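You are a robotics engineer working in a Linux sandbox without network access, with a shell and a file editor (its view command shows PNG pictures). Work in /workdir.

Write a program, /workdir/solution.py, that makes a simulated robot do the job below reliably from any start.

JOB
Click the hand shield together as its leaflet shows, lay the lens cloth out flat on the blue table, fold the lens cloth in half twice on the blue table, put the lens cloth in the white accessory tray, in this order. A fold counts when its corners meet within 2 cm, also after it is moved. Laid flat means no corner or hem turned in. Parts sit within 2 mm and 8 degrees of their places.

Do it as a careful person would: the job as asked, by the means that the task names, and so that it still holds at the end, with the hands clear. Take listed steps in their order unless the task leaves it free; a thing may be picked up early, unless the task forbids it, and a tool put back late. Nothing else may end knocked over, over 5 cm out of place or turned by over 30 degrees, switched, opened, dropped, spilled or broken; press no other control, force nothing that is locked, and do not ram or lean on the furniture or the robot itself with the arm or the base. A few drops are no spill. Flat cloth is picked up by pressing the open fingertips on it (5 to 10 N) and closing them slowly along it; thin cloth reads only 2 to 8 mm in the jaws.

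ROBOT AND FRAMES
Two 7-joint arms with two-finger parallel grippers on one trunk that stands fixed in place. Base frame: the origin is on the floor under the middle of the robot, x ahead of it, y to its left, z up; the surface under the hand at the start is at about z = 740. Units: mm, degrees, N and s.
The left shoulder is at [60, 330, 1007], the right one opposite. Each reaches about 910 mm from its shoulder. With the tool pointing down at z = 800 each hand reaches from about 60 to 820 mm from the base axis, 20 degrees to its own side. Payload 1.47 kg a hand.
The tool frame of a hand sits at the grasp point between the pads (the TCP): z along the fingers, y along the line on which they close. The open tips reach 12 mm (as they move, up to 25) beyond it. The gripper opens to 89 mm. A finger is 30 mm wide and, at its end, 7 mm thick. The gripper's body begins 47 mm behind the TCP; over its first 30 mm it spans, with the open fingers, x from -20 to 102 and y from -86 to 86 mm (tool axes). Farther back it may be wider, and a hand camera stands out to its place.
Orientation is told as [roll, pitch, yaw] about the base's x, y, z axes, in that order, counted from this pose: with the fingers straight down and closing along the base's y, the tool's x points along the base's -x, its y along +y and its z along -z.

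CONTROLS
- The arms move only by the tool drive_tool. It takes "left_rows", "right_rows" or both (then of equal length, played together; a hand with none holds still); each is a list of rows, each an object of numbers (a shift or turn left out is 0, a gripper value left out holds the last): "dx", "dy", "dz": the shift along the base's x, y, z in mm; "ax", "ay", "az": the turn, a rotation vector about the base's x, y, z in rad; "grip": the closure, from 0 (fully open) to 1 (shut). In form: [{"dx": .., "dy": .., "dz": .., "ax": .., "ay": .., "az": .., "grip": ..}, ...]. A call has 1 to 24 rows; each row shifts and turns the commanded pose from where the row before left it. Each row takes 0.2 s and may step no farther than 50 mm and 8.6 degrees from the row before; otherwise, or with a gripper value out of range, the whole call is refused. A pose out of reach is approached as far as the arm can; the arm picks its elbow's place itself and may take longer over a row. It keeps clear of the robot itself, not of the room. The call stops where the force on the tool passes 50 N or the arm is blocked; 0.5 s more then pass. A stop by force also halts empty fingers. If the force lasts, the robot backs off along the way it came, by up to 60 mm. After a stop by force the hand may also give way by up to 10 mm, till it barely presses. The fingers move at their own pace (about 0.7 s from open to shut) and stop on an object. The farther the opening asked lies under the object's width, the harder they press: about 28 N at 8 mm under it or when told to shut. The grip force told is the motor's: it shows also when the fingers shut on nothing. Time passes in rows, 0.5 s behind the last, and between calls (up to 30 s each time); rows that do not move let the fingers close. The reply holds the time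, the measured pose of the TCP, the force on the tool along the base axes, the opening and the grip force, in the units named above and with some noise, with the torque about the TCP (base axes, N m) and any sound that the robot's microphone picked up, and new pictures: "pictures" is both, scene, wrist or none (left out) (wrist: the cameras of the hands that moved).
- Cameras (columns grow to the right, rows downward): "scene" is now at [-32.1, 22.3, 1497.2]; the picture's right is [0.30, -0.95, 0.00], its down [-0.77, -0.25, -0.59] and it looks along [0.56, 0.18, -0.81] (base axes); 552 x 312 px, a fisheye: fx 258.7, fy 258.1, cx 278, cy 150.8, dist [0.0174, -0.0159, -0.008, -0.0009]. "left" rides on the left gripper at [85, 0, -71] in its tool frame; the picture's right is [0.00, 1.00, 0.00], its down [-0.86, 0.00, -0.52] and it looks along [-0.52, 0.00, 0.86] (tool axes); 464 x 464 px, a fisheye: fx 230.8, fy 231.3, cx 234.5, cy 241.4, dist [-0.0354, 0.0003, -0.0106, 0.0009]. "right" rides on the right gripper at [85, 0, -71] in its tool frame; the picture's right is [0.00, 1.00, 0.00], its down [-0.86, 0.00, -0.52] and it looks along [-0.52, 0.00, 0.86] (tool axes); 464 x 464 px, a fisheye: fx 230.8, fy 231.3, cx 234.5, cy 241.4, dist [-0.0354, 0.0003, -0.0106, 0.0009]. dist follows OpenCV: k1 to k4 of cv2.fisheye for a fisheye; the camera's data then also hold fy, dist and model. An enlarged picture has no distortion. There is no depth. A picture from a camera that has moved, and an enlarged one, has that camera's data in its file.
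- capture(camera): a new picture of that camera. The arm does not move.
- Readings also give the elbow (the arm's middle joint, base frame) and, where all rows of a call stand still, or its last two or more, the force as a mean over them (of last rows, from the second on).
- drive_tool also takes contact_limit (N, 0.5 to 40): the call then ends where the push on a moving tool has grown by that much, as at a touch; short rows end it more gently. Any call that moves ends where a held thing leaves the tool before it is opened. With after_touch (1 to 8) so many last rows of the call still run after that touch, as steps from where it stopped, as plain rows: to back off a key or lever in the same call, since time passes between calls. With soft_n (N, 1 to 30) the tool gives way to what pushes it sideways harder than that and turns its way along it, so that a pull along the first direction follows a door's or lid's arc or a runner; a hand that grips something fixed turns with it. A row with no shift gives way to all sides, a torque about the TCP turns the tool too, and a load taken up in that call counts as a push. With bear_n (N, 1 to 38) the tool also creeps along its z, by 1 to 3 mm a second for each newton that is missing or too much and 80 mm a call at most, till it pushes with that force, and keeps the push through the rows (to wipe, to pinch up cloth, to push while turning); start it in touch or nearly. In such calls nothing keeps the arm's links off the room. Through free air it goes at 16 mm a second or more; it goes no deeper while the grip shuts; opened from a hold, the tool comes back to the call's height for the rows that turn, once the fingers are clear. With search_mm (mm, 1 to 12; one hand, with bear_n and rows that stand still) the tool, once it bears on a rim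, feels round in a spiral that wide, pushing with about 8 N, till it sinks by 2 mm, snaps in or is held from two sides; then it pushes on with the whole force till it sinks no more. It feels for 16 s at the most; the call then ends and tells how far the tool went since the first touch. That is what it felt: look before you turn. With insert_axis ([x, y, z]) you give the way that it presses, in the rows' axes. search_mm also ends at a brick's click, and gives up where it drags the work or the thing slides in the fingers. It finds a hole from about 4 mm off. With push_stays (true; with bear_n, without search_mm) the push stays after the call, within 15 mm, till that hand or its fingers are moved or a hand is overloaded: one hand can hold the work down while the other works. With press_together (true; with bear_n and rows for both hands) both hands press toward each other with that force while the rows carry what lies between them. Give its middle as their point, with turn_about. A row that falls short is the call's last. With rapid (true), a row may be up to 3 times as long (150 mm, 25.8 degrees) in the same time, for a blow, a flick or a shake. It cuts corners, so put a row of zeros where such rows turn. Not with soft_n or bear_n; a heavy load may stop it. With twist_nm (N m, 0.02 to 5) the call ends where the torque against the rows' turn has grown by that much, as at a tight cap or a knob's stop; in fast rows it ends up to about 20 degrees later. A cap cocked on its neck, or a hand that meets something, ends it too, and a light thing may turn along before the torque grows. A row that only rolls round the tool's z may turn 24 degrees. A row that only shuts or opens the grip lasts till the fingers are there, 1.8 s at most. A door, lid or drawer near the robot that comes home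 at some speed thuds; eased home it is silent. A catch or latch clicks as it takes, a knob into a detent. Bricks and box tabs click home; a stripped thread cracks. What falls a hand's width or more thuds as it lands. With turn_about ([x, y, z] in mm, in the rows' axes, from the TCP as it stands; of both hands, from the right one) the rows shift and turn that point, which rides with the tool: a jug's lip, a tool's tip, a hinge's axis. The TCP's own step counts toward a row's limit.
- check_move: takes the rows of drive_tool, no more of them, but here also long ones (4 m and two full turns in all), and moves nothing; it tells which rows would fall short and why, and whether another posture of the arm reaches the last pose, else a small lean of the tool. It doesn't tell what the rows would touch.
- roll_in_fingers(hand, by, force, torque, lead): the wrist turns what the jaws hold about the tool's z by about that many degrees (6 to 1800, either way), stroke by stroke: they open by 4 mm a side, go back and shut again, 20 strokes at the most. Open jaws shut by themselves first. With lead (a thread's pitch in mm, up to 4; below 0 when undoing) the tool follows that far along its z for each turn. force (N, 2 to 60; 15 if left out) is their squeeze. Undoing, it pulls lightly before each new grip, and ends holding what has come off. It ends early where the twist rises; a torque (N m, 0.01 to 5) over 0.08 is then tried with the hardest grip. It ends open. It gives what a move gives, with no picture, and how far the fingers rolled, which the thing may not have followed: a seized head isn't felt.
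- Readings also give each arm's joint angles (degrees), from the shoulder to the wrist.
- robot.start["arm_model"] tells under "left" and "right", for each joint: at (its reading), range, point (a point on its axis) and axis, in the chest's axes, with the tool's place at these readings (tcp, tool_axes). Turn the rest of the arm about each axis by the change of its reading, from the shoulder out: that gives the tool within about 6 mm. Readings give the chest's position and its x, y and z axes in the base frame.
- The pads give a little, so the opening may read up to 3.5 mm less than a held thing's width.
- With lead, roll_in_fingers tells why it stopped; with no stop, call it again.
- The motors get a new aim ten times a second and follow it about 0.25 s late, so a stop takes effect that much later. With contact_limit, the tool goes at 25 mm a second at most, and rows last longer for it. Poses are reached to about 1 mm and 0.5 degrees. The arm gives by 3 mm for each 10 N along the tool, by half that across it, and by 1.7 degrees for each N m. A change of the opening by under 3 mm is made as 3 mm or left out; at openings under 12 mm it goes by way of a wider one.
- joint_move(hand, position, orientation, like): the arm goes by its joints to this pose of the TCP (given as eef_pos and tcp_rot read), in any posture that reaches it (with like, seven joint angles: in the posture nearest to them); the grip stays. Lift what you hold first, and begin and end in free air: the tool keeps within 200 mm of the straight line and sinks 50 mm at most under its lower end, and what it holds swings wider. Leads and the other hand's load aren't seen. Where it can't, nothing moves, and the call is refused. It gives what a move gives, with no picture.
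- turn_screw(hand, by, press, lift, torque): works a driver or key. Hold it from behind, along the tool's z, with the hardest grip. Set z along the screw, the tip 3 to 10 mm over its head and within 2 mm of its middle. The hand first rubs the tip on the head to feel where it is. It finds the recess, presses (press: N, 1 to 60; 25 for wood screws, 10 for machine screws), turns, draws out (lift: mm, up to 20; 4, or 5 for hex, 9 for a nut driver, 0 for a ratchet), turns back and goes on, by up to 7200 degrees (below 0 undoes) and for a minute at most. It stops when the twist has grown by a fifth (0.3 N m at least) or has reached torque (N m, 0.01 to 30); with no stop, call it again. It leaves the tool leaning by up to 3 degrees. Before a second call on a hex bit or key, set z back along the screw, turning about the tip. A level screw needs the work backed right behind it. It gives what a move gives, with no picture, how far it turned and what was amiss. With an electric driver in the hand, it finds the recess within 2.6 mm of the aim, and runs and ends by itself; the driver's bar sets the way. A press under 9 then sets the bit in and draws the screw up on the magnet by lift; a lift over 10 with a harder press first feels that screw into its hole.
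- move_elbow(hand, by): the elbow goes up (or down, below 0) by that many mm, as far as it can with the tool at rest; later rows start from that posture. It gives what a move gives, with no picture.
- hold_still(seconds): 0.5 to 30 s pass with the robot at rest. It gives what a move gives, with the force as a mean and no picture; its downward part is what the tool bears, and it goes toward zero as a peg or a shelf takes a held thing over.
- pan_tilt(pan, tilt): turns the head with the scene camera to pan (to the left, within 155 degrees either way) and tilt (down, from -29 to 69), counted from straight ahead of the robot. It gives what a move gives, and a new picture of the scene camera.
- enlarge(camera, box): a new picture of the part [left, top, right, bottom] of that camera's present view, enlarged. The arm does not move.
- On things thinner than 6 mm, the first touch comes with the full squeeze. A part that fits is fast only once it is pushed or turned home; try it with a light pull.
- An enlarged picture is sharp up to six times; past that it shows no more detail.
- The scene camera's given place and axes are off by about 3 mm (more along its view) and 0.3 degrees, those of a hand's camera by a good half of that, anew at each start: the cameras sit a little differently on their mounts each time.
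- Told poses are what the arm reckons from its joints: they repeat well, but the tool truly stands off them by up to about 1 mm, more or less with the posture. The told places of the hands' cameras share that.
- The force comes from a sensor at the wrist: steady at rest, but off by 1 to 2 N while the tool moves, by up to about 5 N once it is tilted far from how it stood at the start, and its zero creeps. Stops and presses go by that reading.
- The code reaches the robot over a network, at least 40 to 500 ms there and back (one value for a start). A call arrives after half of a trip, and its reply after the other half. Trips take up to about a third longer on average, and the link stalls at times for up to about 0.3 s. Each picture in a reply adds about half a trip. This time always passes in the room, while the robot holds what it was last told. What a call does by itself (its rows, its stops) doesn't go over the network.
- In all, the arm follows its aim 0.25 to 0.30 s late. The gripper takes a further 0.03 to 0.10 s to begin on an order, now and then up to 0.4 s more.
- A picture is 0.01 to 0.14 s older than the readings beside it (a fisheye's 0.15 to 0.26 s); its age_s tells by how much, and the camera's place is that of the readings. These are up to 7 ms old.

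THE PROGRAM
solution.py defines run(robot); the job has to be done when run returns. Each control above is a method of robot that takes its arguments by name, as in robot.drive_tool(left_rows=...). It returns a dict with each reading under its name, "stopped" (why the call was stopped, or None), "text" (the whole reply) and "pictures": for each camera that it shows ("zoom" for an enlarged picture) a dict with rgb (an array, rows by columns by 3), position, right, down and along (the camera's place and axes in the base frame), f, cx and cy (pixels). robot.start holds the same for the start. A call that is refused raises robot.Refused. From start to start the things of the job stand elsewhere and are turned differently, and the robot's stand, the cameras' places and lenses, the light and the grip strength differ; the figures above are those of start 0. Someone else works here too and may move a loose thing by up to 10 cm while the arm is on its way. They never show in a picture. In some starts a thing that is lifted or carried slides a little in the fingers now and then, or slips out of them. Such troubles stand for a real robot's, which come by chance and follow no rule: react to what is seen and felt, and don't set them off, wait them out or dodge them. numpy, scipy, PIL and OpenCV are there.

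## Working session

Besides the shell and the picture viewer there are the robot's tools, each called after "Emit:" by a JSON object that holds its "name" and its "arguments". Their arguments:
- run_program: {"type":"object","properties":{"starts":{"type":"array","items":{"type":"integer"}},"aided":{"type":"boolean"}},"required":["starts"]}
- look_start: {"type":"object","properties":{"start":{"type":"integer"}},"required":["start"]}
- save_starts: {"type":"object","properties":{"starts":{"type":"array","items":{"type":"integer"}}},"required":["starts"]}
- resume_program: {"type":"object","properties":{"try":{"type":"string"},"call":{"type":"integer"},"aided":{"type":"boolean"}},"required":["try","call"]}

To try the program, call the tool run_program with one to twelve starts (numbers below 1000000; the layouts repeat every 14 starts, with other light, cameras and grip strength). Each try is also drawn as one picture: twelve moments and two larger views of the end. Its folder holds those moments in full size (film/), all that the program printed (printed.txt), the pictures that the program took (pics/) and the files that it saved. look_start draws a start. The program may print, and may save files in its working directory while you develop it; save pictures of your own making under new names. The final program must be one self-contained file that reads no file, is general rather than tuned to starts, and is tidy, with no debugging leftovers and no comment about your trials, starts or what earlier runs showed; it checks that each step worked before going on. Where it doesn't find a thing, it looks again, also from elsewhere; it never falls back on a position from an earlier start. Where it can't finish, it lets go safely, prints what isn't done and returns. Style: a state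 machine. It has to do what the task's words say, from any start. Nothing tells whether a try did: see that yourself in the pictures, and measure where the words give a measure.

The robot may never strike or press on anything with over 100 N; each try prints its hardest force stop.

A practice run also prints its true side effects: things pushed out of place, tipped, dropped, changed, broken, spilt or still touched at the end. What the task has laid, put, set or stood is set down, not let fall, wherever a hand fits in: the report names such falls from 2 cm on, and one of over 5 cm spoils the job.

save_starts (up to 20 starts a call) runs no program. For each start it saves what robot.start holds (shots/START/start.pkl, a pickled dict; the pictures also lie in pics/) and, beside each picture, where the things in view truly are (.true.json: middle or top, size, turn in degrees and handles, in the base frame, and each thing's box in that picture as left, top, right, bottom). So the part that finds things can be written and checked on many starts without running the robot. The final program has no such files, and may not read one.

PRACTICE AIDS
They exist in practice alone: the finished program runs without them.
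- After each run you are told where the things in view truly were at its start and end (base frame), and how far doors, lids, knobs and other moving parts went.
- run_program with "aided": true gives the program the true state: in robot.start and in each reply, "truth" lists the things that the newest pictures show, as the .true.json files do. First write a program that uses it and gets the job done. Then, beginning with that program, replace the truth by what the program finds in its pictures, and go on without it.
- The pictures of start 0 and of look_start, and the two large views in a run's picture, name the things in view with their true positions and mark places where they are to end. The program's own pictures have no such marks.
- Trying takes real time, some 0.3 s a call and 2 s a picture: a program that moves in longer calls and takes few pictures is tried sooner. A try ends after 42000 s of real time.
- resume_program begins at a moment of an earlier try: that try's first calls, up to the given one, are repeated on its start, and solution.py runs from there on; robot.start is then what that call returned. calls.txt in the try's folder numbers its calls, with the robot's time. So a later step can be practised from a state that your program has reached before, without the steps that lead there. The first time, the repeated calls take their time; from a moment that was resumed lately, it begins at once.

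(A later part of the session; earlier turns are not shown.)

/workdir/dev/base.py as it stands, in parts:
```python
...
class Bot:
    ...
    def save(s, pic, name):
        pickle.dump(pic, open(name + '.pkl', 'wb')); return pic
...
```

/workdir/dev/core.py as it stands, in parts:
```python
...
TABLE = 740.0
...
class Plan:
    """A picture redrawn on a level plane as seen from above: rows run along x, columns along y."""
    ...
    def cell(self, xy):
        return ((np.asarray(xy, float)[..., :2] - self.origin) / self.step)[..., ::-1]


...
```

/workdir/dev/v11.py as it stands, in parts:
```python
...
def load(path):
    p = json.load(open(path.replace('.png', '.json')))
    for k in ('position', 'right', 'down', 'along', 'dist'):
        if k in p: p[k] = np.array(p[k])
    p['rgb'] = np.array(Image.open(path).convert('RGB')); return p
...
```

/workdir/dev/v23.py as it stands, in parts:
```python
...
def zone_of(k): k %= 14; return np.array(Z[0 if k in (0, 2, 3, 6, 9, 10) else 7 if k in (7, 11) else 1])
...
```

```bash
cd /workdir/dev; cat top.py dbg.py e22.py v23.py
```

```text
# ---------------------------------------------------------------- the job

SHIELD_STATES = "PREPARE SURVEY_BOARD FIND_PART STAND_GRIP_UP PICK_PART LINE_UP SEAT_PART CHECK_PART CLEAR_HANDS".split()
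CLOTH_STATES = "JUDGE_CLOTH SPREAD_CLOTH LAY_BACK TURN_CLOTH SLIDE_CLOTH FOLD_ONCE FOLD_AGAIN STOW_CLOTH FREE_CLOTH".split()
State = Enum("State", SHIELD_STATES + ["MAKE_ROOM"] + CLOTH_STATES + ["RETURN_TRAY", "WITHDRAW", "DONE"])
CLOTH_STEPS = ("lay the lens cloth out flat", "fold it in half", "fold it in half again", "put it in the tray")
PATIENCE = 2600.0


class Job:
    """The state machine. Each state is the method of its name, which gives the next state or raises a Trouble."""

    def __init__(self, robot):
        self.rig = Rig(robot)
        self.shield = self.tray = self.cloth = None
        self.troubles = Counter()
        self.tries = self.rounds = self.slides = self.cloth_steps = 0
        self.passes = []

    def run(self):
        state = State.PREPARE
        while state is not State.DONE:
            try:
                state = getattr(self, state.name.lower())()
            except (Trouble, self.rig.robot.Refused) as trouble:
                print(f"{state.name}: {trouble}")
                self.troubles[state] += 1
                state = self.recover(state)
        undone = self.undone()
        print("Not done: " + "; ".join(undone) if undone else "The job is done.")

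    def recover(self, state):
        """The state that follows a trouble."""
        if state.name in SHIELD_STATES:
            if self.troubles.total() > 14:
                return State.WITHDRAW
            if state is State.PREPARE:
                return state
            again = state in (State.LINE_UP, State.SEAT_PART) and self.shield.holding and not self.rig.snapped
            return State.LINE_UP if again and self.tries < 3 else State.CLEAR_HANDS
        if state.name in CLOTH_STATES:
            lost = max(self.troubles[State.JUDGE_CLOTH], self.troubles[State.FREE_CLOTH]) > 5
            return State.RETURN_TRAY if lost else State.FREE_CLOTH
        if self.troubles[state] < 3:
            return state
        return {State.MAKE_ROOM: State.RETURN_TRAY, State.RETURN_TRAY: State.WITHDRAW, State.WITHDRAW: State.DONE}[state]

    def undone(self):
        steps = [f"put in the {part.model.name}" for part in (self.shield.todo if self.shield else PARTS)]
        steps += CLOTH_STEPS[self.cloth_steps:]
        if self.tray and self.tray.home and not self.tray.stands_at(self.tray.home):
            steps.append("put the tray back")
        return steps

    # ---- the hand shield

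    def prepare(self):
        for arm in self.rig.arms:
            calibrate(arm)
        self.shield = Shield(self.rig)
        self.shield.helper.park()
        return State.SURVEY_BOARD

    def survey_board(self):
        if self.troubles.total() >= 9:
            return State.WITHDRAW
        self.shield.survey()
        self.shield.check()
        return self.next_part()

    def next_part(self):
        return State.FIND_PART if self.shield.todo else State.MAKE_ROOM

    def find_part(self):
        self.shield.find()
        return State.STAND_GRIP_UP if self.shield.part.model is GRIP and self.shield.found.tilt > 45 else State.PICK_PART

    def stand_grip_up(self):
        self.shield.stand_up()
        return State.SURVEY_BOARD

    def pick_part(self):
        self.tries = 0
        return State.SEAT_PART if self.shield.pick() else State.LINE_UP

    def line_up(self):
        tries, self.tries = self.tries, 3
        if not self.shield.size_up():
            raise Trouble("the part has slid in the fingers")
        self.shield.line_up()
        self.tries = tries + 1
        self.shield.enter()
        return State.SEAT_PART

    def seat_part(self):
        self.shield.seat()
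        return State.CHECK_PART

    def check_part(self):
        if not self.shield.check():
            raise Trouble("the part does not sit in its place")
        return self.next_part()

    def clear_hands(self):
        shield = self.shield
        for arm in (shield.arm, shield.helper):
            if arm.loaded and not self.rig.snapped and not (arm is shield.arm and shield.helper.loaded):
                shield.put_back(arm)
            elif arm.position[2] < 1000:
                shield.let_go(arm)
            if arm is shield.helper or shield.helper.loaded:
                arm.park()
        return State.SURVEY_BOARD

    # ---- the lens cloth

    def make_room(self):
        rig = self.rig
        rig.right.park()
        if self.cloth is None:
            zone = Zone(rig.left, self.shield.outline)
            self.tray = Tray(rig, zone)
            self.cloth = Cloth(rig, zone, self.tray)
        self.tray.slide_to(self.tray.aside)
        return State.JUDGE_CLOTH

    def judge_cloth(self):
        """Look at the cloth and choose what brings it nearer to lying flat."""
        cloth, self.cloth_steps = self.cloth, 0
        if self.rig.last["t"] > PATIENCE:
            return State.RETURN_TRAY
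        cloth.survey()
        if cloth.spread_out and not cloth.placed and self.slides < 4:
            return State.SLIDE_CLOTH
        self.slides = 0
        if cloth.flat:
            self.cloth_steps = 1
            return State.FOLD_ONCE
        if not cloth.spread_out or len(self.passes) >= 5:
            return State.SPREAD_CLOTH
        return State.TURN_CLOTH if cloth.side_turned_in and self.passes[-1:] == [State.LAY_BACK] else State.LAY_BACK

    def spread_cloth(self):
        self.rounds, self.passes = self.rounds + 1, []
        self.cloth.trail((225, 185, 200, 150)[self.rounds % 4])
        self.cloth.take_tail()
        self.cloth.take_next_corner()
        self.cloth.spread()
        return State.JUDGE_CLOTH

    def lay_back(self):
        self.passes.append(State.LAY_BACK)
        self.cloth.lay_back()
        return State.JUDGE_CLOTH

    def turn_cloth(self):
        self.passes.append(State.TURN_CLOTH)
        self.cloth.turn_round()
        return State.JUDGE_CLOTH

    def slide_cloth(self):
        self.slides += 1
        self.cloth.slide()
        return State.JUDGE_CLOTH

    def fold_once(self):
        self.passes = []
        self.cloth.fold_once()
        self.cloth.survey()
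        if not self.cloth.halved:
            raise Trouble("the halves do not lie on each other")
        self.cloth_steps = 2
        return State.FOLD_AGAIN

    def fold_again(self):
        self.cloth.fold_again()
        self.tray.slide_to(self.tray.aside)
        self.cloth.survey()
        if not self.cloth.quartered:
            raise Trouble("the quarters do not lie on each other")
        self.cloth_steps = 3
        return State.STOW_CLOTH

    def stow_cloth(self):
        self.cloth.stow()
        if not self.cloth.stowed:
            raise Trouble("the cloth does not lie folded in the tray")
        self.cloth_steps = 4
        return State.RETURN_TRAY

    def free_cloth(self):
        self.cloth.set_down()
        return State.JUDGE_CLOTH

    def return_tray(self):
        if self.tray and self.tray.home:
            self.tray.slide_to(self.tray.home)
        return State.WITHDRAW

    def withdraw(self):
        for arm in self.rig.arms:
            if arm.position[2] < TABLE + 120:
                arm.drive(arm.rows(opening=min(arm.opening + 12, 88)) + arm.rows(arm.aim + 90 * UP))
            arm.park()
        return State.DONE


def run(robot):
    Job(robot).run()
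# ---- development only
import os, pickle
def log(*a):
    with open('log.txt', 'a') as f: print(*a, file=f)
def keep(name, obj):
    pickle.dump(obj, open(name + '.pkl', 'wb'))
def truth(o, name):
    for t in o.get('truth') or []:
        if t['name'] == name: return t
_note = Rig.note
def _n(self, r):
    _note(self, r)
    s = 't%.1f' % r.get('t', -1)
    for a in self.arms:
        k = np.r_[a.position * 8, a.opening, a.axes.ravel() * 50, a.force]
        if np.abs(getattr(a, '_k', 1e9) - k).max() > 1.5:
            a._k = k
            s += f" {a.name[0]} {a.reading('eef_pos')} {a.reading('tcp_rot')} F{a.reading('wrist_force')} T{a.reading('torque')} w{a.opening}/{a.reading('grasp_force')} J{[int(j) for j in a.reading('joint angles')]}".replace(', ', ',')
    known = ('t:', 'left_', 'right_', 'chest', 'head', 'pictures', 'left joints', 'right joints', 'stops so')
    extra = [l for l in r.get('text', '').split('\n') if not l.startswith(known)]
    log(s, str(r.get('stopped') or '')[:70], ' | '.join(l[:200] for l in extra if l != r.get('stopped')))
    return r
Rig.note = _n
SEEN = {'n': 0, 'truth': None}
def _cap(self, camera):
    r = self.robot.capture(camera=camera); SEEN['truth'] = r.get('truth'); return r['pictures'][camera]
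def _enl(self, camera, box):
    r = self.robot.enlarge(camera=camera, box=box); SEEN['truth'] = r.get('truth'); return r['pictures']['zoom']
Rig.capture, Rig.enlarge = _cap, _enl
_look = Arm.look
def _l(self, points=None):
    import inspect
    pic = _look(self, points); SEEN['n'] += 1
    names = [f.function for f in inspect.stack()[1:3]]; tag = '%03d_%s' % (SEEN['n'], names[1] if names[0] in ('look_down', 'see', 'look_over') else names[0])
    keep('p_' + tag, (pic, self.position, self.axes, self.opening, SEEN['truth']))
    log('  pic', tag, *[f"{t['name'].split()[1]}{t['centre']}y{t['yaw']}t{t['tilt']}".replace('.0', '').replace(', ', ',') for t in SEEN['truth'] or [] if any(k in t['name'] for k in ('glass', 'shield'))] if LOG_PARTS else [cloth_line(SEEN['truth'])])
    return pic
Arm.look = _l
LOG_PARTS = True
_fit = Model.fit
def _f(self, pic, pose, free=(0, 1, 5), reaches=(8, 4, 2, 1.5), front=np.inf):
    import inspect
    p, s = _fit(self, pic, pose, free, reaches, front)
    if inspect.stack()[1].function != 'locate':
        d = pose.inverse() @ p; log('    fit', self.name, np.round(p.origin, 1), 'yaw %.1f' % p.yaw, 'moved', np.round(d.origin, 2), np.round(np.degrees(rotvec(d.axes)), 1), 'share %.2f' % s)
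    return p, s
Model.fit = _f
_loc = Model.locate
def _lc(self, pic, *guess):
    p, s = _loc(self, pic, *guess); log('    locate', self.name, np.round(p(self.size * UP / 2), 1), 'yaw %.1f tilt %.1f share %.2f' % (p.yaw, p.tilt, s)); return p, s
Model.locate = _lc
def cloth_line(T):
    t = next((t for t in T or [] if t['name'] == 'lens cloth'), None)
    if not t: return ''
    k = np.array(t['own_corners']); k = (k - np.r_[SEEN.get('o', (0, 0)), 740]).round().astype(int)
    D = lambda i, j: length(k[i] - k[j])
    return 'cloth %s top %d open %.2f pairs %d %d | %d %d all %d' % (str(k.tolist()).replace(', ', ','), t['top_z'] - 740, t['lies_open'], D(0, 1), D(2, 3), D(1, 2), D(3, 0), max(D(i, j) for i in range(4) for j in range(i)))
def ct(rig, tag):
    log('  ct', tag, cloth_line(rig.last.get('truth')))
def peek(rig, tag, xy, h=150):
    pic = SEEN.get('scene') or rig.capture('scene'); SEEN['scene'] = pic
    rig.enlarge('scene', box_round(pic, np.r_[square(xy, 180, TABLE), square(xy, 160, TABLE + h)])); log('  peek', tag, cloth_line(SEEN['truth']))
import traceback
def _wrap_method(cls, name, after=None):
    f = getattr(cls, name)
    def g(self, *a, **k):
        r = f(self, *a, **k); after(self, r, *a, **k); return r
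    setattr(cls, name, g)
def _shape_line(self, r):
    s = '  shape t%.0f area %.2f' % (self.rig.last['t'], self.shape.area / SIDE ** 2)
    if self.corners is not None:
        s += ' rect %s size %s misfit %s' % (str(np.round(self.corners - self.zone.origin).astype(int).tolist()).replace(', ', ','), np.round(measures(self.corners)), np.round(self.shape.misfit(self.corners)))
    log(s)
_wrap_method(Cloth, 'survey', _shape_line)
_wrap_method(Cloth, 'stretch', lambda s, r: log('  stretch', round(s.span), round(r)))
for _m in ('trail', 'comb', 'hang', 'stow'):
    _wrap_method(Cloth, _m, (lambda m: lambda s, r, *a, **k: ct(s.rig, m))(_m))
def _zone(self, r, *a):
    SEEN['o'] = self.origin; log('zone', self.origin)
_wrap_method(Zone, '__init__', _zone)
_pinch, _hems, _rub = pinch, hems, rub
def pinch(places, opening):
    r = _pinch(places, opening); log('  pinch', opening, *['%s%s=%.1f' % (a.name[0], np.round(p[:2] - SEEN.get('o', 0)).astype(int), a.opening) for a, p in places.items()]); return r
def hems(*a):
    r = _hems(*a); log('  hems', np.round(r[0] - SEEN['o'], 1), round(r[1], 1)); return r
def rub(arm, place, opening, shift, spin=0.0):
    log('  rub', np.round(place[:2] - SEEN['o']), np.round(shift), round(spin)); return _rub(arm, place, opening, shift, spin)
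def _state(name):
    f = getattr(Job, name)
    def g(self):
        global LOG_PARTS
        LOG_PARTS = name.upper() in SHIELD_STATES
        log('==', name.upper(), 't%.0f' % self.rig.last['t'])
        try: return f(self)
        except (Trouble, self.rig.robot.Refused) as e:
            log('!!', str(e)[:150]); raise
        except Exception as e:
            log('!! CRASH', traceback.format_exc()); raise Trouble('crash')
    setattr(Job, name, g)
for _s in State:
    if _s is not State.DONE: _state(_s.name.lower())
def corner_shot(cloth, k, off):
    L, c = cloth.left, cloth.corners[k]; axes = tool(270)
    L.travel(at(c + off, TABLE + 150) - axes @ CAMERA_IN_TOOL, axes); L.look(square(c - 0.25 * np.array(off), 38, TABLE))
CAP = 480
class ClothOnly(Job):
    def next_part(self): return State.MAKE_ROOM
    def survey_board(self):
        self.shield.survey(); return State.MAKE_ROOM
    def make_room(self):
        r = Job.make_room(self); self.cloth.combing = int(os.getcwd().split('start')[-1]) % 2 == 1; log('combing', self.cloth.combing); return r
    def fold_once(self):
        try: return Job.fold_once(self)
        finally:
            if self.cloth.corners is not None and not has_cloth(self.rig.left) and self.cloth.shape.area < 0.6 * SIDE ** 2:
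                corner_shot(self.cloth, 1, (-50, 50)); corner_shot(self.cloth, 2, (50, 50))
    def fold_again(self):
        r = Job.fold_again(self); corner_shot(self.cloth, 1, (-50, 50)); return r
def run(robot):
    global PATIENCE
    PATIENCE = CAP
    ClothOnly(robot).run()
import sys, glob, pickle; sys.path[:0] = ['/workdir', '/workdir/dev']
import solution as S; S.log = lambda *a: None
from solution import *
np.set_printoptions(suppress=True, precision=1, linewidth=200)
Z = {0: (320, 322.5), 1: (370, 172.5), 7: (370, 122.5)}
def zone_of(k): k %= 14; return np.array(Z[0 if k in (0, 2, 3, 6, 9, 10) else 7 if k in (7, 11) else 1])
if __name__ == '__main__':
  for k in range(12):
    o = zone_of(k); pic = pickle.load(open(f'/workdir/runs/013_start{k}/over_01_heap.pkl', 'rb'))[0]
    S.look_over = lambda *a: pic
    z = Zone(None, square(o + [234, -114.5], 102, 780)); print(k, z.origin - o)
    z.origin = o; C = Cloth.__new__(Cloth); C.zone = z; C.left = None
    class R: last = {'t': 0}
    C.rig = R
    for f in sorted(glob.glob(f'/workdir/runs/013_start{k}/over_*')):
        if not any(t in f for t in ('spread2', 'flat', 'slid', 'hung', 'dragged')): continue
        pic, t = pickle.load(open(f, 'rb'))[:2]
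        try: C.survey()
        except Trouble as e: print('   ', f[-15:], e); continue
        if C.shape.area > 0.5 * SIDE ** 2: print('   ', f[-15:-4], t['lies_open'], 'spread' * C.spread_out, 'FLAT' * C.flat, 'over' * bool(C.overhangs), 'side' * C.side_turned_in, '' if C.corners is None else (np.array(measures(C.corners)), np.array(C.shape.misfit(C.corners))))
```

```bash
cd /workdir/dev; sed -i "s/'spread' \* C.spread_out, 'FLAT' \* C.flat, 'over' \* bool(C.overhangs), 'side' \* C.side_turned_in/'spread' * bool(C.spread_out), 'FLAT' * bool(C.flat), 'over' * bool(C.overhangs), 'side' * bool(C.side_turned_in)/" v23.py; time python3 v23.py
```

```text
0 [-7.   0.5]
    _08_spread2 0.72 spread   side (array([249.3, 256.4,  -5. ]), array([11.1,  6.1,  7.6]))
    _09_dragged 0.71 spread   side (array([246.6, 256.7, -16.5]), array([11.7,  7.1, 10.5]))
    _30_spread2 0.85 spread   side (array([267.6, 288.4, -12.9]), array([36.7, 17.1, 34.5]))
1 [-7.   4.5]
    _08_spread2 0.73 spread   side (array([247.8, 258.7, -14. ]), array([15.5,  4.1,  8.7]))
    _09_dragged 0.74 spread   side (array([248.1, 260.1, -14.9]), array([16.7,  3.2,  7.9]))
    _17_spread2 0.7 spread   side (array([249.3, 246. ,  -5.1]), array([18.7,  7.4, 26. ]))
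    _18_dragged 0.7 spread   side (array([249.4, 245.9,  -5.1]), array([19. ,  7.6, 25.7]))
    _32_spread2 0.49    side (array([170.2, 282.1,  -1.7]), array([75.8, 54.9, 42.5]))
2 [-9.   4.5]
    _13_spread2 0.83 spread    (array([250.3, 287.9,  -1. ]), array([12.7,  3.3,  9.2]))
    ver_16_hung 0.76 spread  over side (array([221.8, 290.9,   1.4]), array([5.8, 4.6, 5.6]))
    ver_17_slid 0.99 spread  over side (array([295.6, 291.8,   6. ]), array([15.7, 10.8,  5.8]))
    ver_18_flat 1.0 spread  over  (array([294.1, 292.5,   4.5]), array([4.8, 1.4, 3. ]))
3 [-11.    2.5]
    _08_spread2 0.73 spread   side (array([251.2, 252.7,  -2.1]), array([15.5,  9.2, 33.2]))
    ver_11_hung 0.67 spread  over side (array([221.6, 248.2,  -2. ]), array([4.5, 4.3, 5.5]))
    ver_12_slid 0.84 spread  over side (array([295.4, 247.2,   6.5]), array([14. , 12.3, 24.7]))
    ver_13_flat 0.85 spread  over side (array([297.1, 249.6,   4.5]), array([ 6.2,  2.7, 24.9]))
    _14_dragged 0.87 spread  over side (array([295.5, 253.8,  -1.2]), array([10. ,  7.9, 31.9]))
    ver_17_hung 0.57   over side (array([188.8, 247.8,  -2.7]), array([8.1, 5. , 5.6]))
    ver_18_slid 0.57   over side (array([188.5, 247.9,  -2.6]), array([8.2, 5.9, 5.2]))
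    ver_19_flat 0.82 spread  over side (array([297.4, 241.6,  11.3]), array([13.6,  6.5,  6.5]))
    _20_dragged 0.82 spread  over side (array([296.9, 242. ,  11.1]), array([13. ,  6.1,  8.2]))
    _29_spread2 0.71 spread   side (array([249.1, 250.8, -10.2]), array([ 9.3,  5.8, 11.9]))
4 [-7.   0.5]
    _07_spread2 0.84 spread    (array([261.3, 287.7,  -9.3]), array([9.9, 5. , 3.3]))
    ver_10_hung 0.79 spread  over  (array([228.1, 289.3,  -3.3]), array([9.8, 6. , 8.2]))
    ver_11_slid 0.79 spread  over  (array([228.3, 289.1,  -3.5]), array([9.4, 6.3, 8.7]))
    ver_12_flat 0.98 spread  over  (array([291.5, 291.5,   3.7]), array([6.3, 1.7, 5. ]))
    ver_15_hung 0.77 spread  over side (array([222.6, 288.7,  -0.8]), array([3.7, 2.1, 6.9]))
    ver_16_slid 0.78 spread  over  (array([225.1, 290.2,  -0.5]), array([6. , 2.5, 7. ]))
    ver_17_flat 0.94 spread  over side (array([269.8, 292.6,  -8.7]), array([23.2, 14.4, 23.1]))
    _36_spread2 0.71 spread   side (array([243.3, 257.2,  -4.7]), array([12.9, 19.6, 30.1]))
5 [-5.  -1.5]
    _07_spread2 0.75 spread   side (array([252.2, 257.8,  -3.5]), array([ 6. ,  4.2, 16. ]))
    _08_dragged 0.75 spread   side (array([248.5, 263.7, -15.3]), array([ 6.8,  5.6, 18.3]))
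    _24_spread2 0.78 spread    (array([240.9, 290.7,  -3.1]), array([11.1,  2.1,  3.6]))
    _32_spread2 0.69 spread   side (array([227.8, 275.6,   5.2]), array([29.4, 24.3, 17.5]))
6 [-9.   2.5]
    _32_spread2.pkl the cloth is not in sight
7 [-1.   0.5]
    _08_spread2 0.83 spread    (array([254.7, 292.3,  -8.5]), array([11.4,  8.8,  8.2]))
    _16_spread2 0.77 spread   side (array([255.1, 268.6,  -4.2]), array([ 6.8,  1.9, 18.9]))
    _17_dragged 0.77 spread   side (array([251.2, 268.2, -15.8]), array([ 7. ,  2.2, 18.2]))
    _33_spread2 0.76 spread   side (array([256.6, 266.5, -14.5]), array([15.5,  6.5, 13.4]))
8 [-9.  -1.5]
    _09_spread2 0.76 spread   side (array([257.1, 267.4,   3.2]), array([14.6, 13.5, 34.9]))
    ver_12_hung 0.74 spread  over side (array([223.5, 286.9,   0.3]), array([8.3, 3.2, 9.4]))
    ver_13_slid 0.97 spread  over  (array([305. , 290.2,  -0.5]), array([13. ,  4.4,  9.5]))
    ver_14_flat 0.96 spread    (array([293.9, 295.8,   1.8]), array([11.6,  2. ,  6.2]))
    ver_17_hung 0.73 spread  over side (array([217.1, 293.3,  -0.7]), array([7.2, 4. , 5.9]))
    ver_18_slid 0.98 spread  over  (array([304.8, 292.4,  -2.3]), array([12.7,  3.9, 11.6]))
    ver_19_flat 0.97 spread    (array([295.3, 294.6,   1.9]), array([13.7,  2.7,  4.8]))
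9 [-7.   2.5]
    _14_spread2 0.85 spread   side (array([257.6, 286.9,  -3.1]), array([16.4,  6.4,  9.1]))
    ver_17_hung 0.73 spread  over side (array([214. , 289.2,   1.5]), array([17.9,  3.3,  4.6]))
    ver_18_slid 0.97 spread  over side (array([298. , 286.6,   2.3]), array([17.6,  3.2,  5.1]))
    ver_19_flat 0.98 spread    (array([292.2, 290.8,   1.3]), array([9.9, 2.5, 2.5]))
    ver_22_hung 0.76 spread  over side (array([218.4, 289.7,   0.5]), array([9.7, 2.3, 3.3]))
    ver_23_slid 0.97 spread  over  (array([294.2, 284. ,   5.9]), array([11.5,  3.1,  7.4]))
    ver_24_flat 0.98 spread FLAT   (array([289.1, 289.2,   1.1]), array([5.9, 1.9, 5. ]))
    ver_27_hung 0.61 spread  over side (array([183.2, 283.4,  -2.5]), array([27.2, 22.5, 25. ]))
    ver_28_slid 0.86 spread   side (array([265.5, 285.1,   2.7]), array([26.4, 14.6, 14.2]))
    ver_29_flat 0.86 spread   side (array([252.9, 285.8,  -7.1]), array([11.1,  2.3, 25.1]))
10 [-1.   0.5]
    _17_spread2 0.95 spread    (array([292.5, 293.9,  -4.9]), array([ 9.8,  5.4, 10.5]))
    _18_dragged 0.96 spread    (array([291.7, 296.9,  -5.5]), array([ 8.6,  4. , 12.1]))
11 [-9.   0.5]
    _10_spread2 0.87 spread    (array([262.3, 292.5,  -5.3]), array([12.8,  3.3,  5.5]))
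    _15_spread2 0.84 spread    (array([257.1, 288.6,  -4.5]), array([11.8,  6.8,  9.7]))
    ver_18_hung 0.69 spread  over side (array([210.5, 283.6,  -0.5]), array([14.1,  2.7,  2.3]))
    ver_19_slid 0.7 spread  over side (array([210.4, 285.7,  -0.6]), array([11.9,  2.2,  8.4]))
    ver_20_flat 0.95 spread  over side (array([293. , 280. ,  11.2]), array([17.2,  7.8,  6.5]))
    _21_dragged 0.95 spread  over side (array([293.4, 280.5,  11.3]), array([15.6,  7.2,  6.7]))
real	0m3.419s
user	0m3.155s
sys	0m0.497s
```

```bash
cd /workdir/dev; cat vis.py; cat t21.py fake.py
```

```text
# ---------------------------------------------------------------- finding rigid things

def shades(rgb):
    return np.moveaxis(cv2.GaussianBlur(rgb.astype(np.float32), (0, 0), 0.6), 2, 0)


def cyan(rgb):
    r, g, b = shades(rgb)
    return (g + b) / 2 - r


def green(rgb):
    r, g, b = shades(rgb)
    return np.minimum(g - r, 1.5 * (g - b))


def amber(rgb):
    """Yellow, also where it is overexposed to white."""
    r, g, b = shades(rgb)
    return np.maximum(np.minimum(r, g) - b, 2.5 * (np.minimum(r, g) - 195))


def not_red(rgb):
    r, g, _ = shades(rgb)
    return np.minimum(g - r, 0)


def dull(rgb):
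    r, g, _ = shades(rgb)
    return g - 1.5 * r


def black(rgb):
    return -shades(rgb).max(0)


def red(rgb):
    r, g, b = shades(rgb)
    return r > 1.4 * np.maximum(g, b) + 5


def colours(pic, points):
    """Red, green and blue where the picture shows these points."""
    pixels = project(pic, points)
    return [ndimage.map_coordinates(shade, pixels.T[::-1], order=1) for shade in shades(pic["rgb"])]


def biggest(mask):
    labels, count = ndimage.label(mask)
    return labels == 1 + np.bincount(labels.ravel())[1:].argmax() if count else mask


def hull(mask):
    """The mask with its dents and holes filled."""
    points = cv2.findNonZero(mask.astype(np.uint8))
    return mask if points is None else cv2.fillConvexPoly(mask.astype(np.uint8), cv2.convexHull(points), 1) > 0


def oblong(plan, mask):
    """The corners of the smallest oblong round a mask of the plan."""
    return plan.place(cv2.boxPoints(cv2.minAreaRect(cv2.findNonZero(mask.astype(np.uint8)))))


def block(x, y, z, bevel=0.0):
    """The corners of a box with these spans, its edges cut back by bevel."""
    corners = np.array([[a, b, c] for a in x for b in y for c in z], float)
    inward = np.sign(corners.mean(0) - corners) * bevel
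    return np.concatenate([corners + inward * (1 - keep) for keep in np.eye(3)]) if bevel else corners


def slab(long, wide, low, high):
    return block((-long / 2, long / 2), (-wide / 2, wide / 2), (low, high))


def edge(a, b, outward, spacing=1.5):
    """Samples along a straight edge, as rows of point, direction and outward vector."""
    a, b = np.array(a, float), np.array(b, float)
    count = max(1, int(length(b - a) / spacing))
    return np.array([[a + (k + 0.5) / count * (b - a), unit(b - a), outward] for k in range(count)], float)


def edge_marks(pic, image, edges, pose, reach):
    """Where the image falls most steeply across each edge sample: pixels, normals and the fall."""
    here = project(pic, pose(edges[:, 0]))
    along, outward = (project(pic, pose(edges[:, 0] + 0.1 * edges[:, k])) - here for k in (1, 2))
    normal = along[:, ::-1] * [-1, 1] / np.maximum(np.linalg.norm(along, axis=1), 1e-9)[:, None]
    normal *= np.sign((normal * outward).sum(1))[:, None]
    steps = np.arange(-reach - 2, reach + 2.01, 0.25)
    spots = here[:, None] + steps[:, None] * normal[:, None]
    profile = ndimage.map_coordinates(image, [spots[..., 1], spots[..., 0]], order=1, mode="nearest")
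    fall = -4 * ndimage.gaussian_filter1d(profile, 2.5, order=1, mode="nearest")[:, 8:-8]
    return here + steps[8:-8][fall.argmax(1), None] * normal, normal, fall.max(1)


def align(views, edges_of, pose, free, reaches, least=3.0):
    """Move a model's edges onto those in the (picture, image) views: the pose, and the share that fits."""
    def moved(values):
        by = np.zeros(6)
        by[list(free)] = values
        return pose.nudged(by)

    def misses(values):
        trial = moved(values)
        return strong * np.concatenate([((project(pic, trial(edges[:, 0])) - pixels) * normal).sum(1)
                                        for pic, edges, pixels, normal, _ in marks])

    for reach in reaches:
        marks = []
        for pic, image in views:
            edges = edges_of(pic, pose)
            marks.append((pic, edges, *edge_marks(pic, image, edges, pose, reach)))
        strong = np.concatenate([mark[4] > least for mark in marks])
        found = optimize.least_squares(lambda values: np.r_[misses(values), 0.02 * values], np.zeros(len(free)),
                                       loss="cauchy", f_scale=reach / 5, max_nfev=20)
        pose = moved(found.x)
    return pose, float(np.mean(strong & (np.abs(found.fun[:len(strong)]) < reaches[-1] / 2)))


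class Model:
    """A rigid thing made of convex blocks, with the shade that sets it off from its surroundings."""

    def __init__(self, name, shade, blocks, gap=0.0):
        self.name, self.shade, self.blocks, self.gap = name, shade, blocks, gap
        self.size = np.concatenate(blocks).max(0) * [2, 2, 1]

    def edges(self, pic, pose):
        """Samples of the outline that this camera sees."""
        eye = pose.inverse()(pic["position"])
        view = frame(-eye, np.cross(eye, [0.3, 1, 0.1]))
        def flatten(points):
            local = (points - eye) @ view
            return (100 * local[..., :2] / local[..., 2:]).astype(np.float32)
        outlines = [corners[cv2.convexHull(flatten(corners), returnPoints=False).ravel()] for corners in self.blocks]
        samples = []
        for outline in outlines:
            others = [flatten(other) for other in outlines if other is not outline]
            for a, b in zip(outline, np.roll(outline, 1, 0)):
                outward = unit(np.cross(a - eye, b - eye))
                samples += [s for s in edge(a, b, outward * np.sign(outward @ (a - outline.mean(0))))
                            if abs(s[0, 0]) >= self.gap / 2
                            and all(cv2.pointPolygonTest(other, flatten(s[0]).tolist(), True) < -0.3 for other in others)]
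        return np.array(samples)

    def fit(self, pic, pose, free=(0, 1, 5), reaches=(8, 4, 2, 1.5), front=np.inf):
        """The pose and the share of the outline that fits; with front, of so many mm at the +x end alone."""
        def edges_of(view, trial):
            edges = self.edges(view, trial)
            return edges[edges[:, 0, 0] > self.size[0] / 2 - front]
        scale = pic["f"] / length(pic["position"] - pose.origin)
        return align([(pic, self.shade(pic["rgb"]))], edges_of, pose, free, [max(2, r * scale) for r in reaches])

    def stances(self, guess):
        """The ways in which it may rest at a guessed place, each with the freedoms that this leaves."""
        yield guess, (0, 1, 5)

    def locate(self, pic, *guesses):
        """The best fit near the guesses. A tilted, raised or sunken pose is taken only where it fits clearly better."""
        fits = []
        resting = [(*self.fit(pic, stance, free, (11, 7, 3, 1.5)), free) for guess in guesses for stance, free in self.stances(guess)]
        for pose, share, free in sorted(resting, key=lambda fit: -fit[1])[:2]:
            best = share
            for nearer in (0, 16, -14):
                if best > 0.85:
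                    break
                start = Pose(pose.origin + nearer * unit(pic["position"] - pose.origin), pose.axes)
                loose, loose_share = self.fit(pic, self.fit(pic, start, free, (9, 4))[0], range(6), (4, 3, 2, 1.5))
                if loose_share > best + 0.08:
                    best, found = loose_share, Pose(loose.origin - 2 * unit(pic["position"] - loose.origin), loose.axes)
            if best > share and max((pose.inverse() @ found).tilt, abs(found.origin[2] - pose.origin[2])) > (3 if best > 0.9 else 6):
                pose = found
            fits.append((best - 0.08 * (best > share), pose, best))
        return max(fits, key=lambda fit: fit[0])[1:]

    def guesses(self, plan, allowed, count=3):
        """The level poses at which the plan shows this thing's oblong best."""
        image = self.shade(plan.rgb)
        middle = (np.array(image.shape[::-1]) - 1) / 2
        best, best_yaw = np.zeros(image.shape), np.zeros(image.shape)
        for yaw in range(0, 180, 6):
            spin = cv2.getRotationMatrix2D(tuple(middle), -yaw, 1)
            turned = cv2.warpAffine(image, spin, image.shape[::-1], borderMode=cv2.BORDER_REPLICATE)
            sides = []
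            for axis in (0, 1):
                half, span = round(self.size[axis] / 2 / plan.step), round(0.9 * self.size[1 - axis] / plan.step)
                slope = np.clip(ndimage.gaussian_filter1d(turned, 0.8, axis, order=1), -15, 15)
                sides += [np.roll(ndimage.uniform_filter1d(ndimage.maximum_filter1d(s * slope, 4, axis), span, 1 - axis), s * half, axis)
                          for s in (-1, 1)]
            score = cv2.warpAffine(np.mean(sides, 0) + np.min(sides, 0), spin, image.shape[::-1], flags=cv2.WARP_INVERSE_MAP)
            best_yaw[score > best] = yaw
            best = np.maximum(best, score)
        best = ndimage.gaussian_filter(best, 1.0) * (allowed & plan.seen)
        poses = []
        for _ in range(count):
            cell = np.unravel_index(best.argmax(), best.shape)
            if best[cell] < 4:
                break
            poses.append(level([plan.x[cell], plan.y[cell]], plan.z - self.size[2], best_yaw[cell]))
            best[np.hypot(plan.x - plan.x[cell], plan.y - plan.y[cell]) < 35] = 0
        return poses


class GripModel(Model):
    """The grip has a foot at one end, and may have fallen on its side."""

    def stances(self, guess):
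        for yaw in (guess.yaw, guess.yaw + 180):
            upright = level(guess.origin, guess.origin[2], yaw)
            yield upright, (0, 1, 5)
            for roll in (90, -90):
                for middle in (12, 30):
                    yield upright.nudged([0, 0, 14, roll, 0, 0]).nudged([0, 0, -middle, 0, 0, 0]), (0, 2, 4)


def calibrate(arm):
    """Find where the hand's camera truly sits from how it sees the open fingers."""
    half = arm.opening / 2
    edges = np.concatenate([e for s in (-1, 1) for e in (
        edge([15, s * (half + 7.29), -2], [15, s * (half + 7.29), 9], [0, s, 0], 0.6),
        edge([14, s * (half + 3.5), 12.55], [14, s * (half + 6), 12.55], UP, 0.2),
        edge([-11, s * half, 11.98], [11, s * half, 11.98], UP, 1),
        edge([-15.06, s * half, -12], [-15.06, s * half, 7], [-1, 0, 0], 1))])
    arm.lens, views = arm.rig.capture(arm.name), []
    for box in ([95, 270, 175, 350], [294, 270, 374, 350]):
        pic = mounted(arm.rig.enlarge(arm.name, box), Pose(np.zeros(3)))
        views.append((pic, -60 * np.log(shades(pic["rgb"]).max(0) + 20)))
    fingers, share = align(views, lambda pic, pose: edges, Pose(np.zeros(3)), (0, 1, 2), (40, 12, 4, 2), 1.5)
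    if share > 0.2 and length(fingers.origin) < 9:
        arm.eye = CAMERA_IN_TOOL - fingers.origin + [0.35, 0.1, -2.2]


CLEAR = Model("clear cover glass", cyan, [slab(108.4, 51.4, 0, 3)])
FILTER = Model("dark green filter glass", green, [slab(108, 51, 2.5, 3)])
RETAINER = Model("yellow retainer", amber, [slab(108.3, 51.3, 0, 12)])
GRIP = GripModel("black grip", black, [block((-55, 55), (-14, 14), (20, 42), 4.5), block((15, 55), (-14.2, 14.2), (0, 20)),
                                       block((-32, -20), (-6, 6), (0, 20))])
HOLDER = Model("window holder", not_red, [slab(115.2, 58.2, 18.2, 18.5)], gap=40)
SHELL = Model("red shell", lambda rgb: -not_red(rgb), [slab(259, 204, 28.5, 29)])
SOCKET = Model("grip socket", dull, [slab(47.2, 35.2, 0, 9.5)])


import sys, pickle; sys.path.insert(0,'/workdir'); sys.path.insert(0,'/workdir/dev')
import fake; from fake import *
S.corner_shot = S.peek
POLY = {}
def _plan(self, pic, centre, half, z, step=1.0):
    self.pic, self.z, self.step = pic, z, step; half = np.broadcast_to(half, 2); self.origin = np.asarray(centre[:2], float) - half
    i, j = np.mgrid[:int(2 * half[0] / step) + 1, :int(2 * half[1] / step) + 1]
    self.x, self.y = self.origin[0] + i * step, self.origin[1] + j * step; self.seen = np.ones(i.shape, bool)
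    self.rgb = np.zeros(i.shape + (3,), np.uint8); self.rgb[:] = (90, 140, 210)
    cv2.fillPoly(self.rgb, [np.round(self.cell(np.array(POLY['p'], float) + POLY['o'])).astype(np.int32)], (230, 200, 60))
S.Plan.__init__ = _plan
S.hems = lambda pic, p, w: (p, POLY['bare'].pop(0))
S.Tray.find = lambda self: S.look_over(self.arm, self.pose.origin[:2] + [0, -40], 330)
def sq(u, v, d, w, a): return [np.array([u, v]) + i * d / 2 * heading(a) + j * w / 2 * heading(a + 90) for i, j in ((-1, -1), (-1, 1), (1, 1), (1, -1))]
only = sys.argv[2:]
for k in map(int, sys.argv[1].split(',')):
    f = Fake(k); f.o = np.r_[ZONES[k], 740]; rig = S.Rig(f); rig.note(f.reply()); rig.left.sync(); rig.right.sync()
    z = S.Zone.__new__(S.Zone); z.origin = POLY['o'] = S.SEEN['o'] = np.array(ZONES[k], float); T = S.Tray(rig, z); C = S.Cloth(rig, z, T)
    print('==== layout', k); rig.right.park()
    def step(name, poly, fn):
        if only and name not in only: return
        print('--', name)
        if poly is not None: POLY['p'] = poly; f.quiet = True; C.survey(); f.quiet = False
        fn()
    T.pose = level(z(265, 400), 740, -20); f.quiet = bool(only); T.slide_to(T.aside); f.quiet = False
    step('round', sq(140, 130, 90, 180, 10), lambda: (C.trail(185), POLY.update(p=[(25, 45), (150, 40), (260, 100), (130, 120)]), rig.left.move(rig.left.aim + [70, 30, 90]), C.take_tail(),
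         POLY.update(p=[(300, 25), (300, 280), (60, 160)]), C.take_next_corner(), C.spread()))
    for comb in (False, True):
        C.combing = comb; step('lay%d' % comb, sq(170, 160, 250, 280, -8), C.lay_back)
    step('slide', sq(115, 180, 226, 290, 5), lambda: (print(C.spread_out, C.overhangs, C.placed), C.slide()))
    step('turn', sq(165, 175, 290, 265, 0), C.turn_round)
    step('fold1', sq(168, 182, 293, 293, 3), lambda: (print(C.flat, C.placed), C.fold_once()))
    POLY['bare'] = [0, 6]; step('fold2', sq(160, 100, 300, 148, 7), lambda: (print(C.halved), C.fold_again()))
    step('stow', sq(123, 95, 150, 152, 0), lambda: (print(C.quartered), C.stow(), T.slide_to(level(z(265, 460), 740, 20))))
import sys, pickle; sys.path.insert(0,'/workdir'); sys.path.insert(0,'/workdir/dev')
import numpy as np, solution as S, clear
from core import *
S.log = lambda *a: None; S.peek = lambda *a, **k: None; S.ct = S.peek; S.Arm.look = S.peek; S.Rig.note = S._note
class Fake:
    """Kinematic stand-in: reports reach, joint margins and clearance between the arms."""
    class Refused(Exception): pass
    def __init__(self, k, grip=4.2):
        self.start = pickle.load(open(f'/workdir/shots/{k}/start.pkl', 'rb')); self.s = dict(self.start); self.grip = grip
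        self.m = {h: Kinematics(self.start['arm_model'][h], np.array(self.start['chest position']), self.start['chest axes']) for h in ('left', 'right')}
        self.J = {h: np.radians(self.start[h + '_joint angles']) for h in self.m}; self.pose = {h: self.m[h].forward(self.J[h])[:2] for h in self.m}; self.t = 0; self.quiet = False
    def reply(self):
        for h in self.m:
            self.s[h + '_eef_pos'] = list(self.pose[h][0]); self.s[h + '_tcp_rot'] = angles_of(self.pose[h][1]); self.s[h + '_joint angles'] = list(np.degrees(self.J[h]))
        return dict(self.s, stopped=None, text='')
    def joint_move(self, hand, position, orientation, like=None):
        R = Rotation.from_euler('xyz', orientation, degrees=True).as_matrix() @ DOWN
        self.pose[hand] = np.array(position), R; self.J[hand] = self.m[hand].posture(*self.pose[hand]); self.t += 3
        print('  joint_move', hand, np.round(position)); return self.reply()
    def drive_tool(self, left_rows=None, right_rows=None, **o):
        rows = {h: r for h, r in (('left', left_rows), ('right', right_rows)) if r}; worst = {h: 999 for h in rows}; g = (999,); low = {h: 999 for h in rows}
        for i in range(len(next(iter(rows.values())))):
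            self.t += .2
            for h, r in rows.items():
                r = r[i]; d = np.array([r.get(k, 0) for k in ('dx', 'dy', 'dz', 'ax', 'ay', 'az')], float)
                assert length(d[:3]) <= 50 and length(d[3:]) <= .1501, d
                P, R = self.pose[h]; self.pose[h] = P + d[:3], Rotation.from_rotvec(d[3:]).as_matrix() @ R
                if 'grip' in r: self.s[h + '_grasp_force'] = 28; self.s[h + '_grip_width'] = max(self.grip, 88.8 * (1 - r['grip']))
                seed = self.J[h].copy(); seed[2] *= .7; j = self.m[h].solve(*self.pose[h], seed)
                if j is None: worst[h] = -999
                else: self.J[h] = j; worst[h] = min(worst[h], self.m[h].margin(j))
            g = min(g, clear.gap(self.m['left'], self.J['left'], self.m['right'], self.J['right']) + (str(np.round(self.pose['right'][0] - self.o).astype(int)),))
        if 'bear_n' in o:
            for h in rows:
                P, R = self.pose[h]; self.pose[h] = P - UP * (P[2] + 25 * R[2, 2] - 13 * abs(R[2, 0]) - 740), R
        self.t += .7
        if not self.quiet and 'bear_n' not in o: print('  t%.0f' % self.t, ' '.join('%s %s lean %d margin %d J%s' % (h[0], np.round(self.pose[h][0] + 25 * self.pose[h][1][:, 2] - self.o).astype(int), np.degrees(np.arccos(min(1, -self.pose[h][1][2, 2]))), worst[h], np.degrees(self.J[h])[[2, 4, 5, 6]].astype(int)) for h in rows), 'gap', g)
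        return self.reply()
ZONES = {0: (320, 322.5), 1: (370, 172.5), 7: (370, 122.5)}
def make_old(k):
    f = Fake(k); f.o = np.r_[ZONES[k], 740]; rig = S.Rig(f); rig.note(f.reply()); rig.left.sync(); rig.right.sync()
    return f, rig, S.Cloth(rig, S.Zone(ZONES[k]))
```

```bash
cd /workdir/dev; cat > v24.py <<'E'
from v23 import *
import v11
ims=[]
for k in (0,3,7,8):
    o = zone_of(k); pic = pickle.load(open(f'/workdir/runs/013_start{k}/over_01_heap.pkl', 'rb'))[0]
    print(k, pic['position']-np.r_[o,740], pic['along'])
    p = Plan(pic, o+[20,150], (60,200), TABLE, 0.5); im=p.rgb.copy()
    c=p.cell(o).astype(int); im[c[1],::6]=255; im[::6,c[0]]=255
    ims.append(im)
    col=p.rgb[:,300:500].mean(1); i0=c[1]
    print(np.round(col[i0-28:i0+12:4]).astype(int).tolist())
from PIL import Image
Image.fromarray(np.vstack(ims)).save('/workdir/pics/m.png')
E
python3 v24.py
```

```text
0 [178.8 196.8 349.7] [-0.42 -0.   -0.91]
[[97, 101, 96], [97, 101, 98], [100, 108, 111], [108, 123, 137], [113, 137, 164], [112, 143, 179], [109, 143, 183], [108, 143, 184], [107, 142, 183], [106, 141, 183]]
3 [178.7 196.3 350.1] [-0.43  0.   -0.9 ]
[[102, 111, 111], [104, 117, 123], [111, 130, 147], [116, 145, 175], [115, 150, 190], [111, 150, 194], [110, 150, 195], [110, 150, 195], [110, 149, 195], [109, 149, 194]]
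7 [178.4 197.  350.4] [-0.42 -0.   -0.91]
[[112, 103, 93], [111, 103, 92], [110, 102, 93], [110, 104, 98], [113, 112, 112], [115, 122, 131], [113, 128, 146], [109, 130, 154], [106, 130, 156], [105, 130, 157]]
8 [175.5 194.9 351.2] [-0.42 -0.   -0.91]
[[114, 113, 112], [127, 131, 138], [142, 158, 180], [149, 178, 217], [144, 182, 230], [140, 181, 232], [140, 180, 231], [140, 180, 231], [139, 179, 230], [138, 178, 228]]
```

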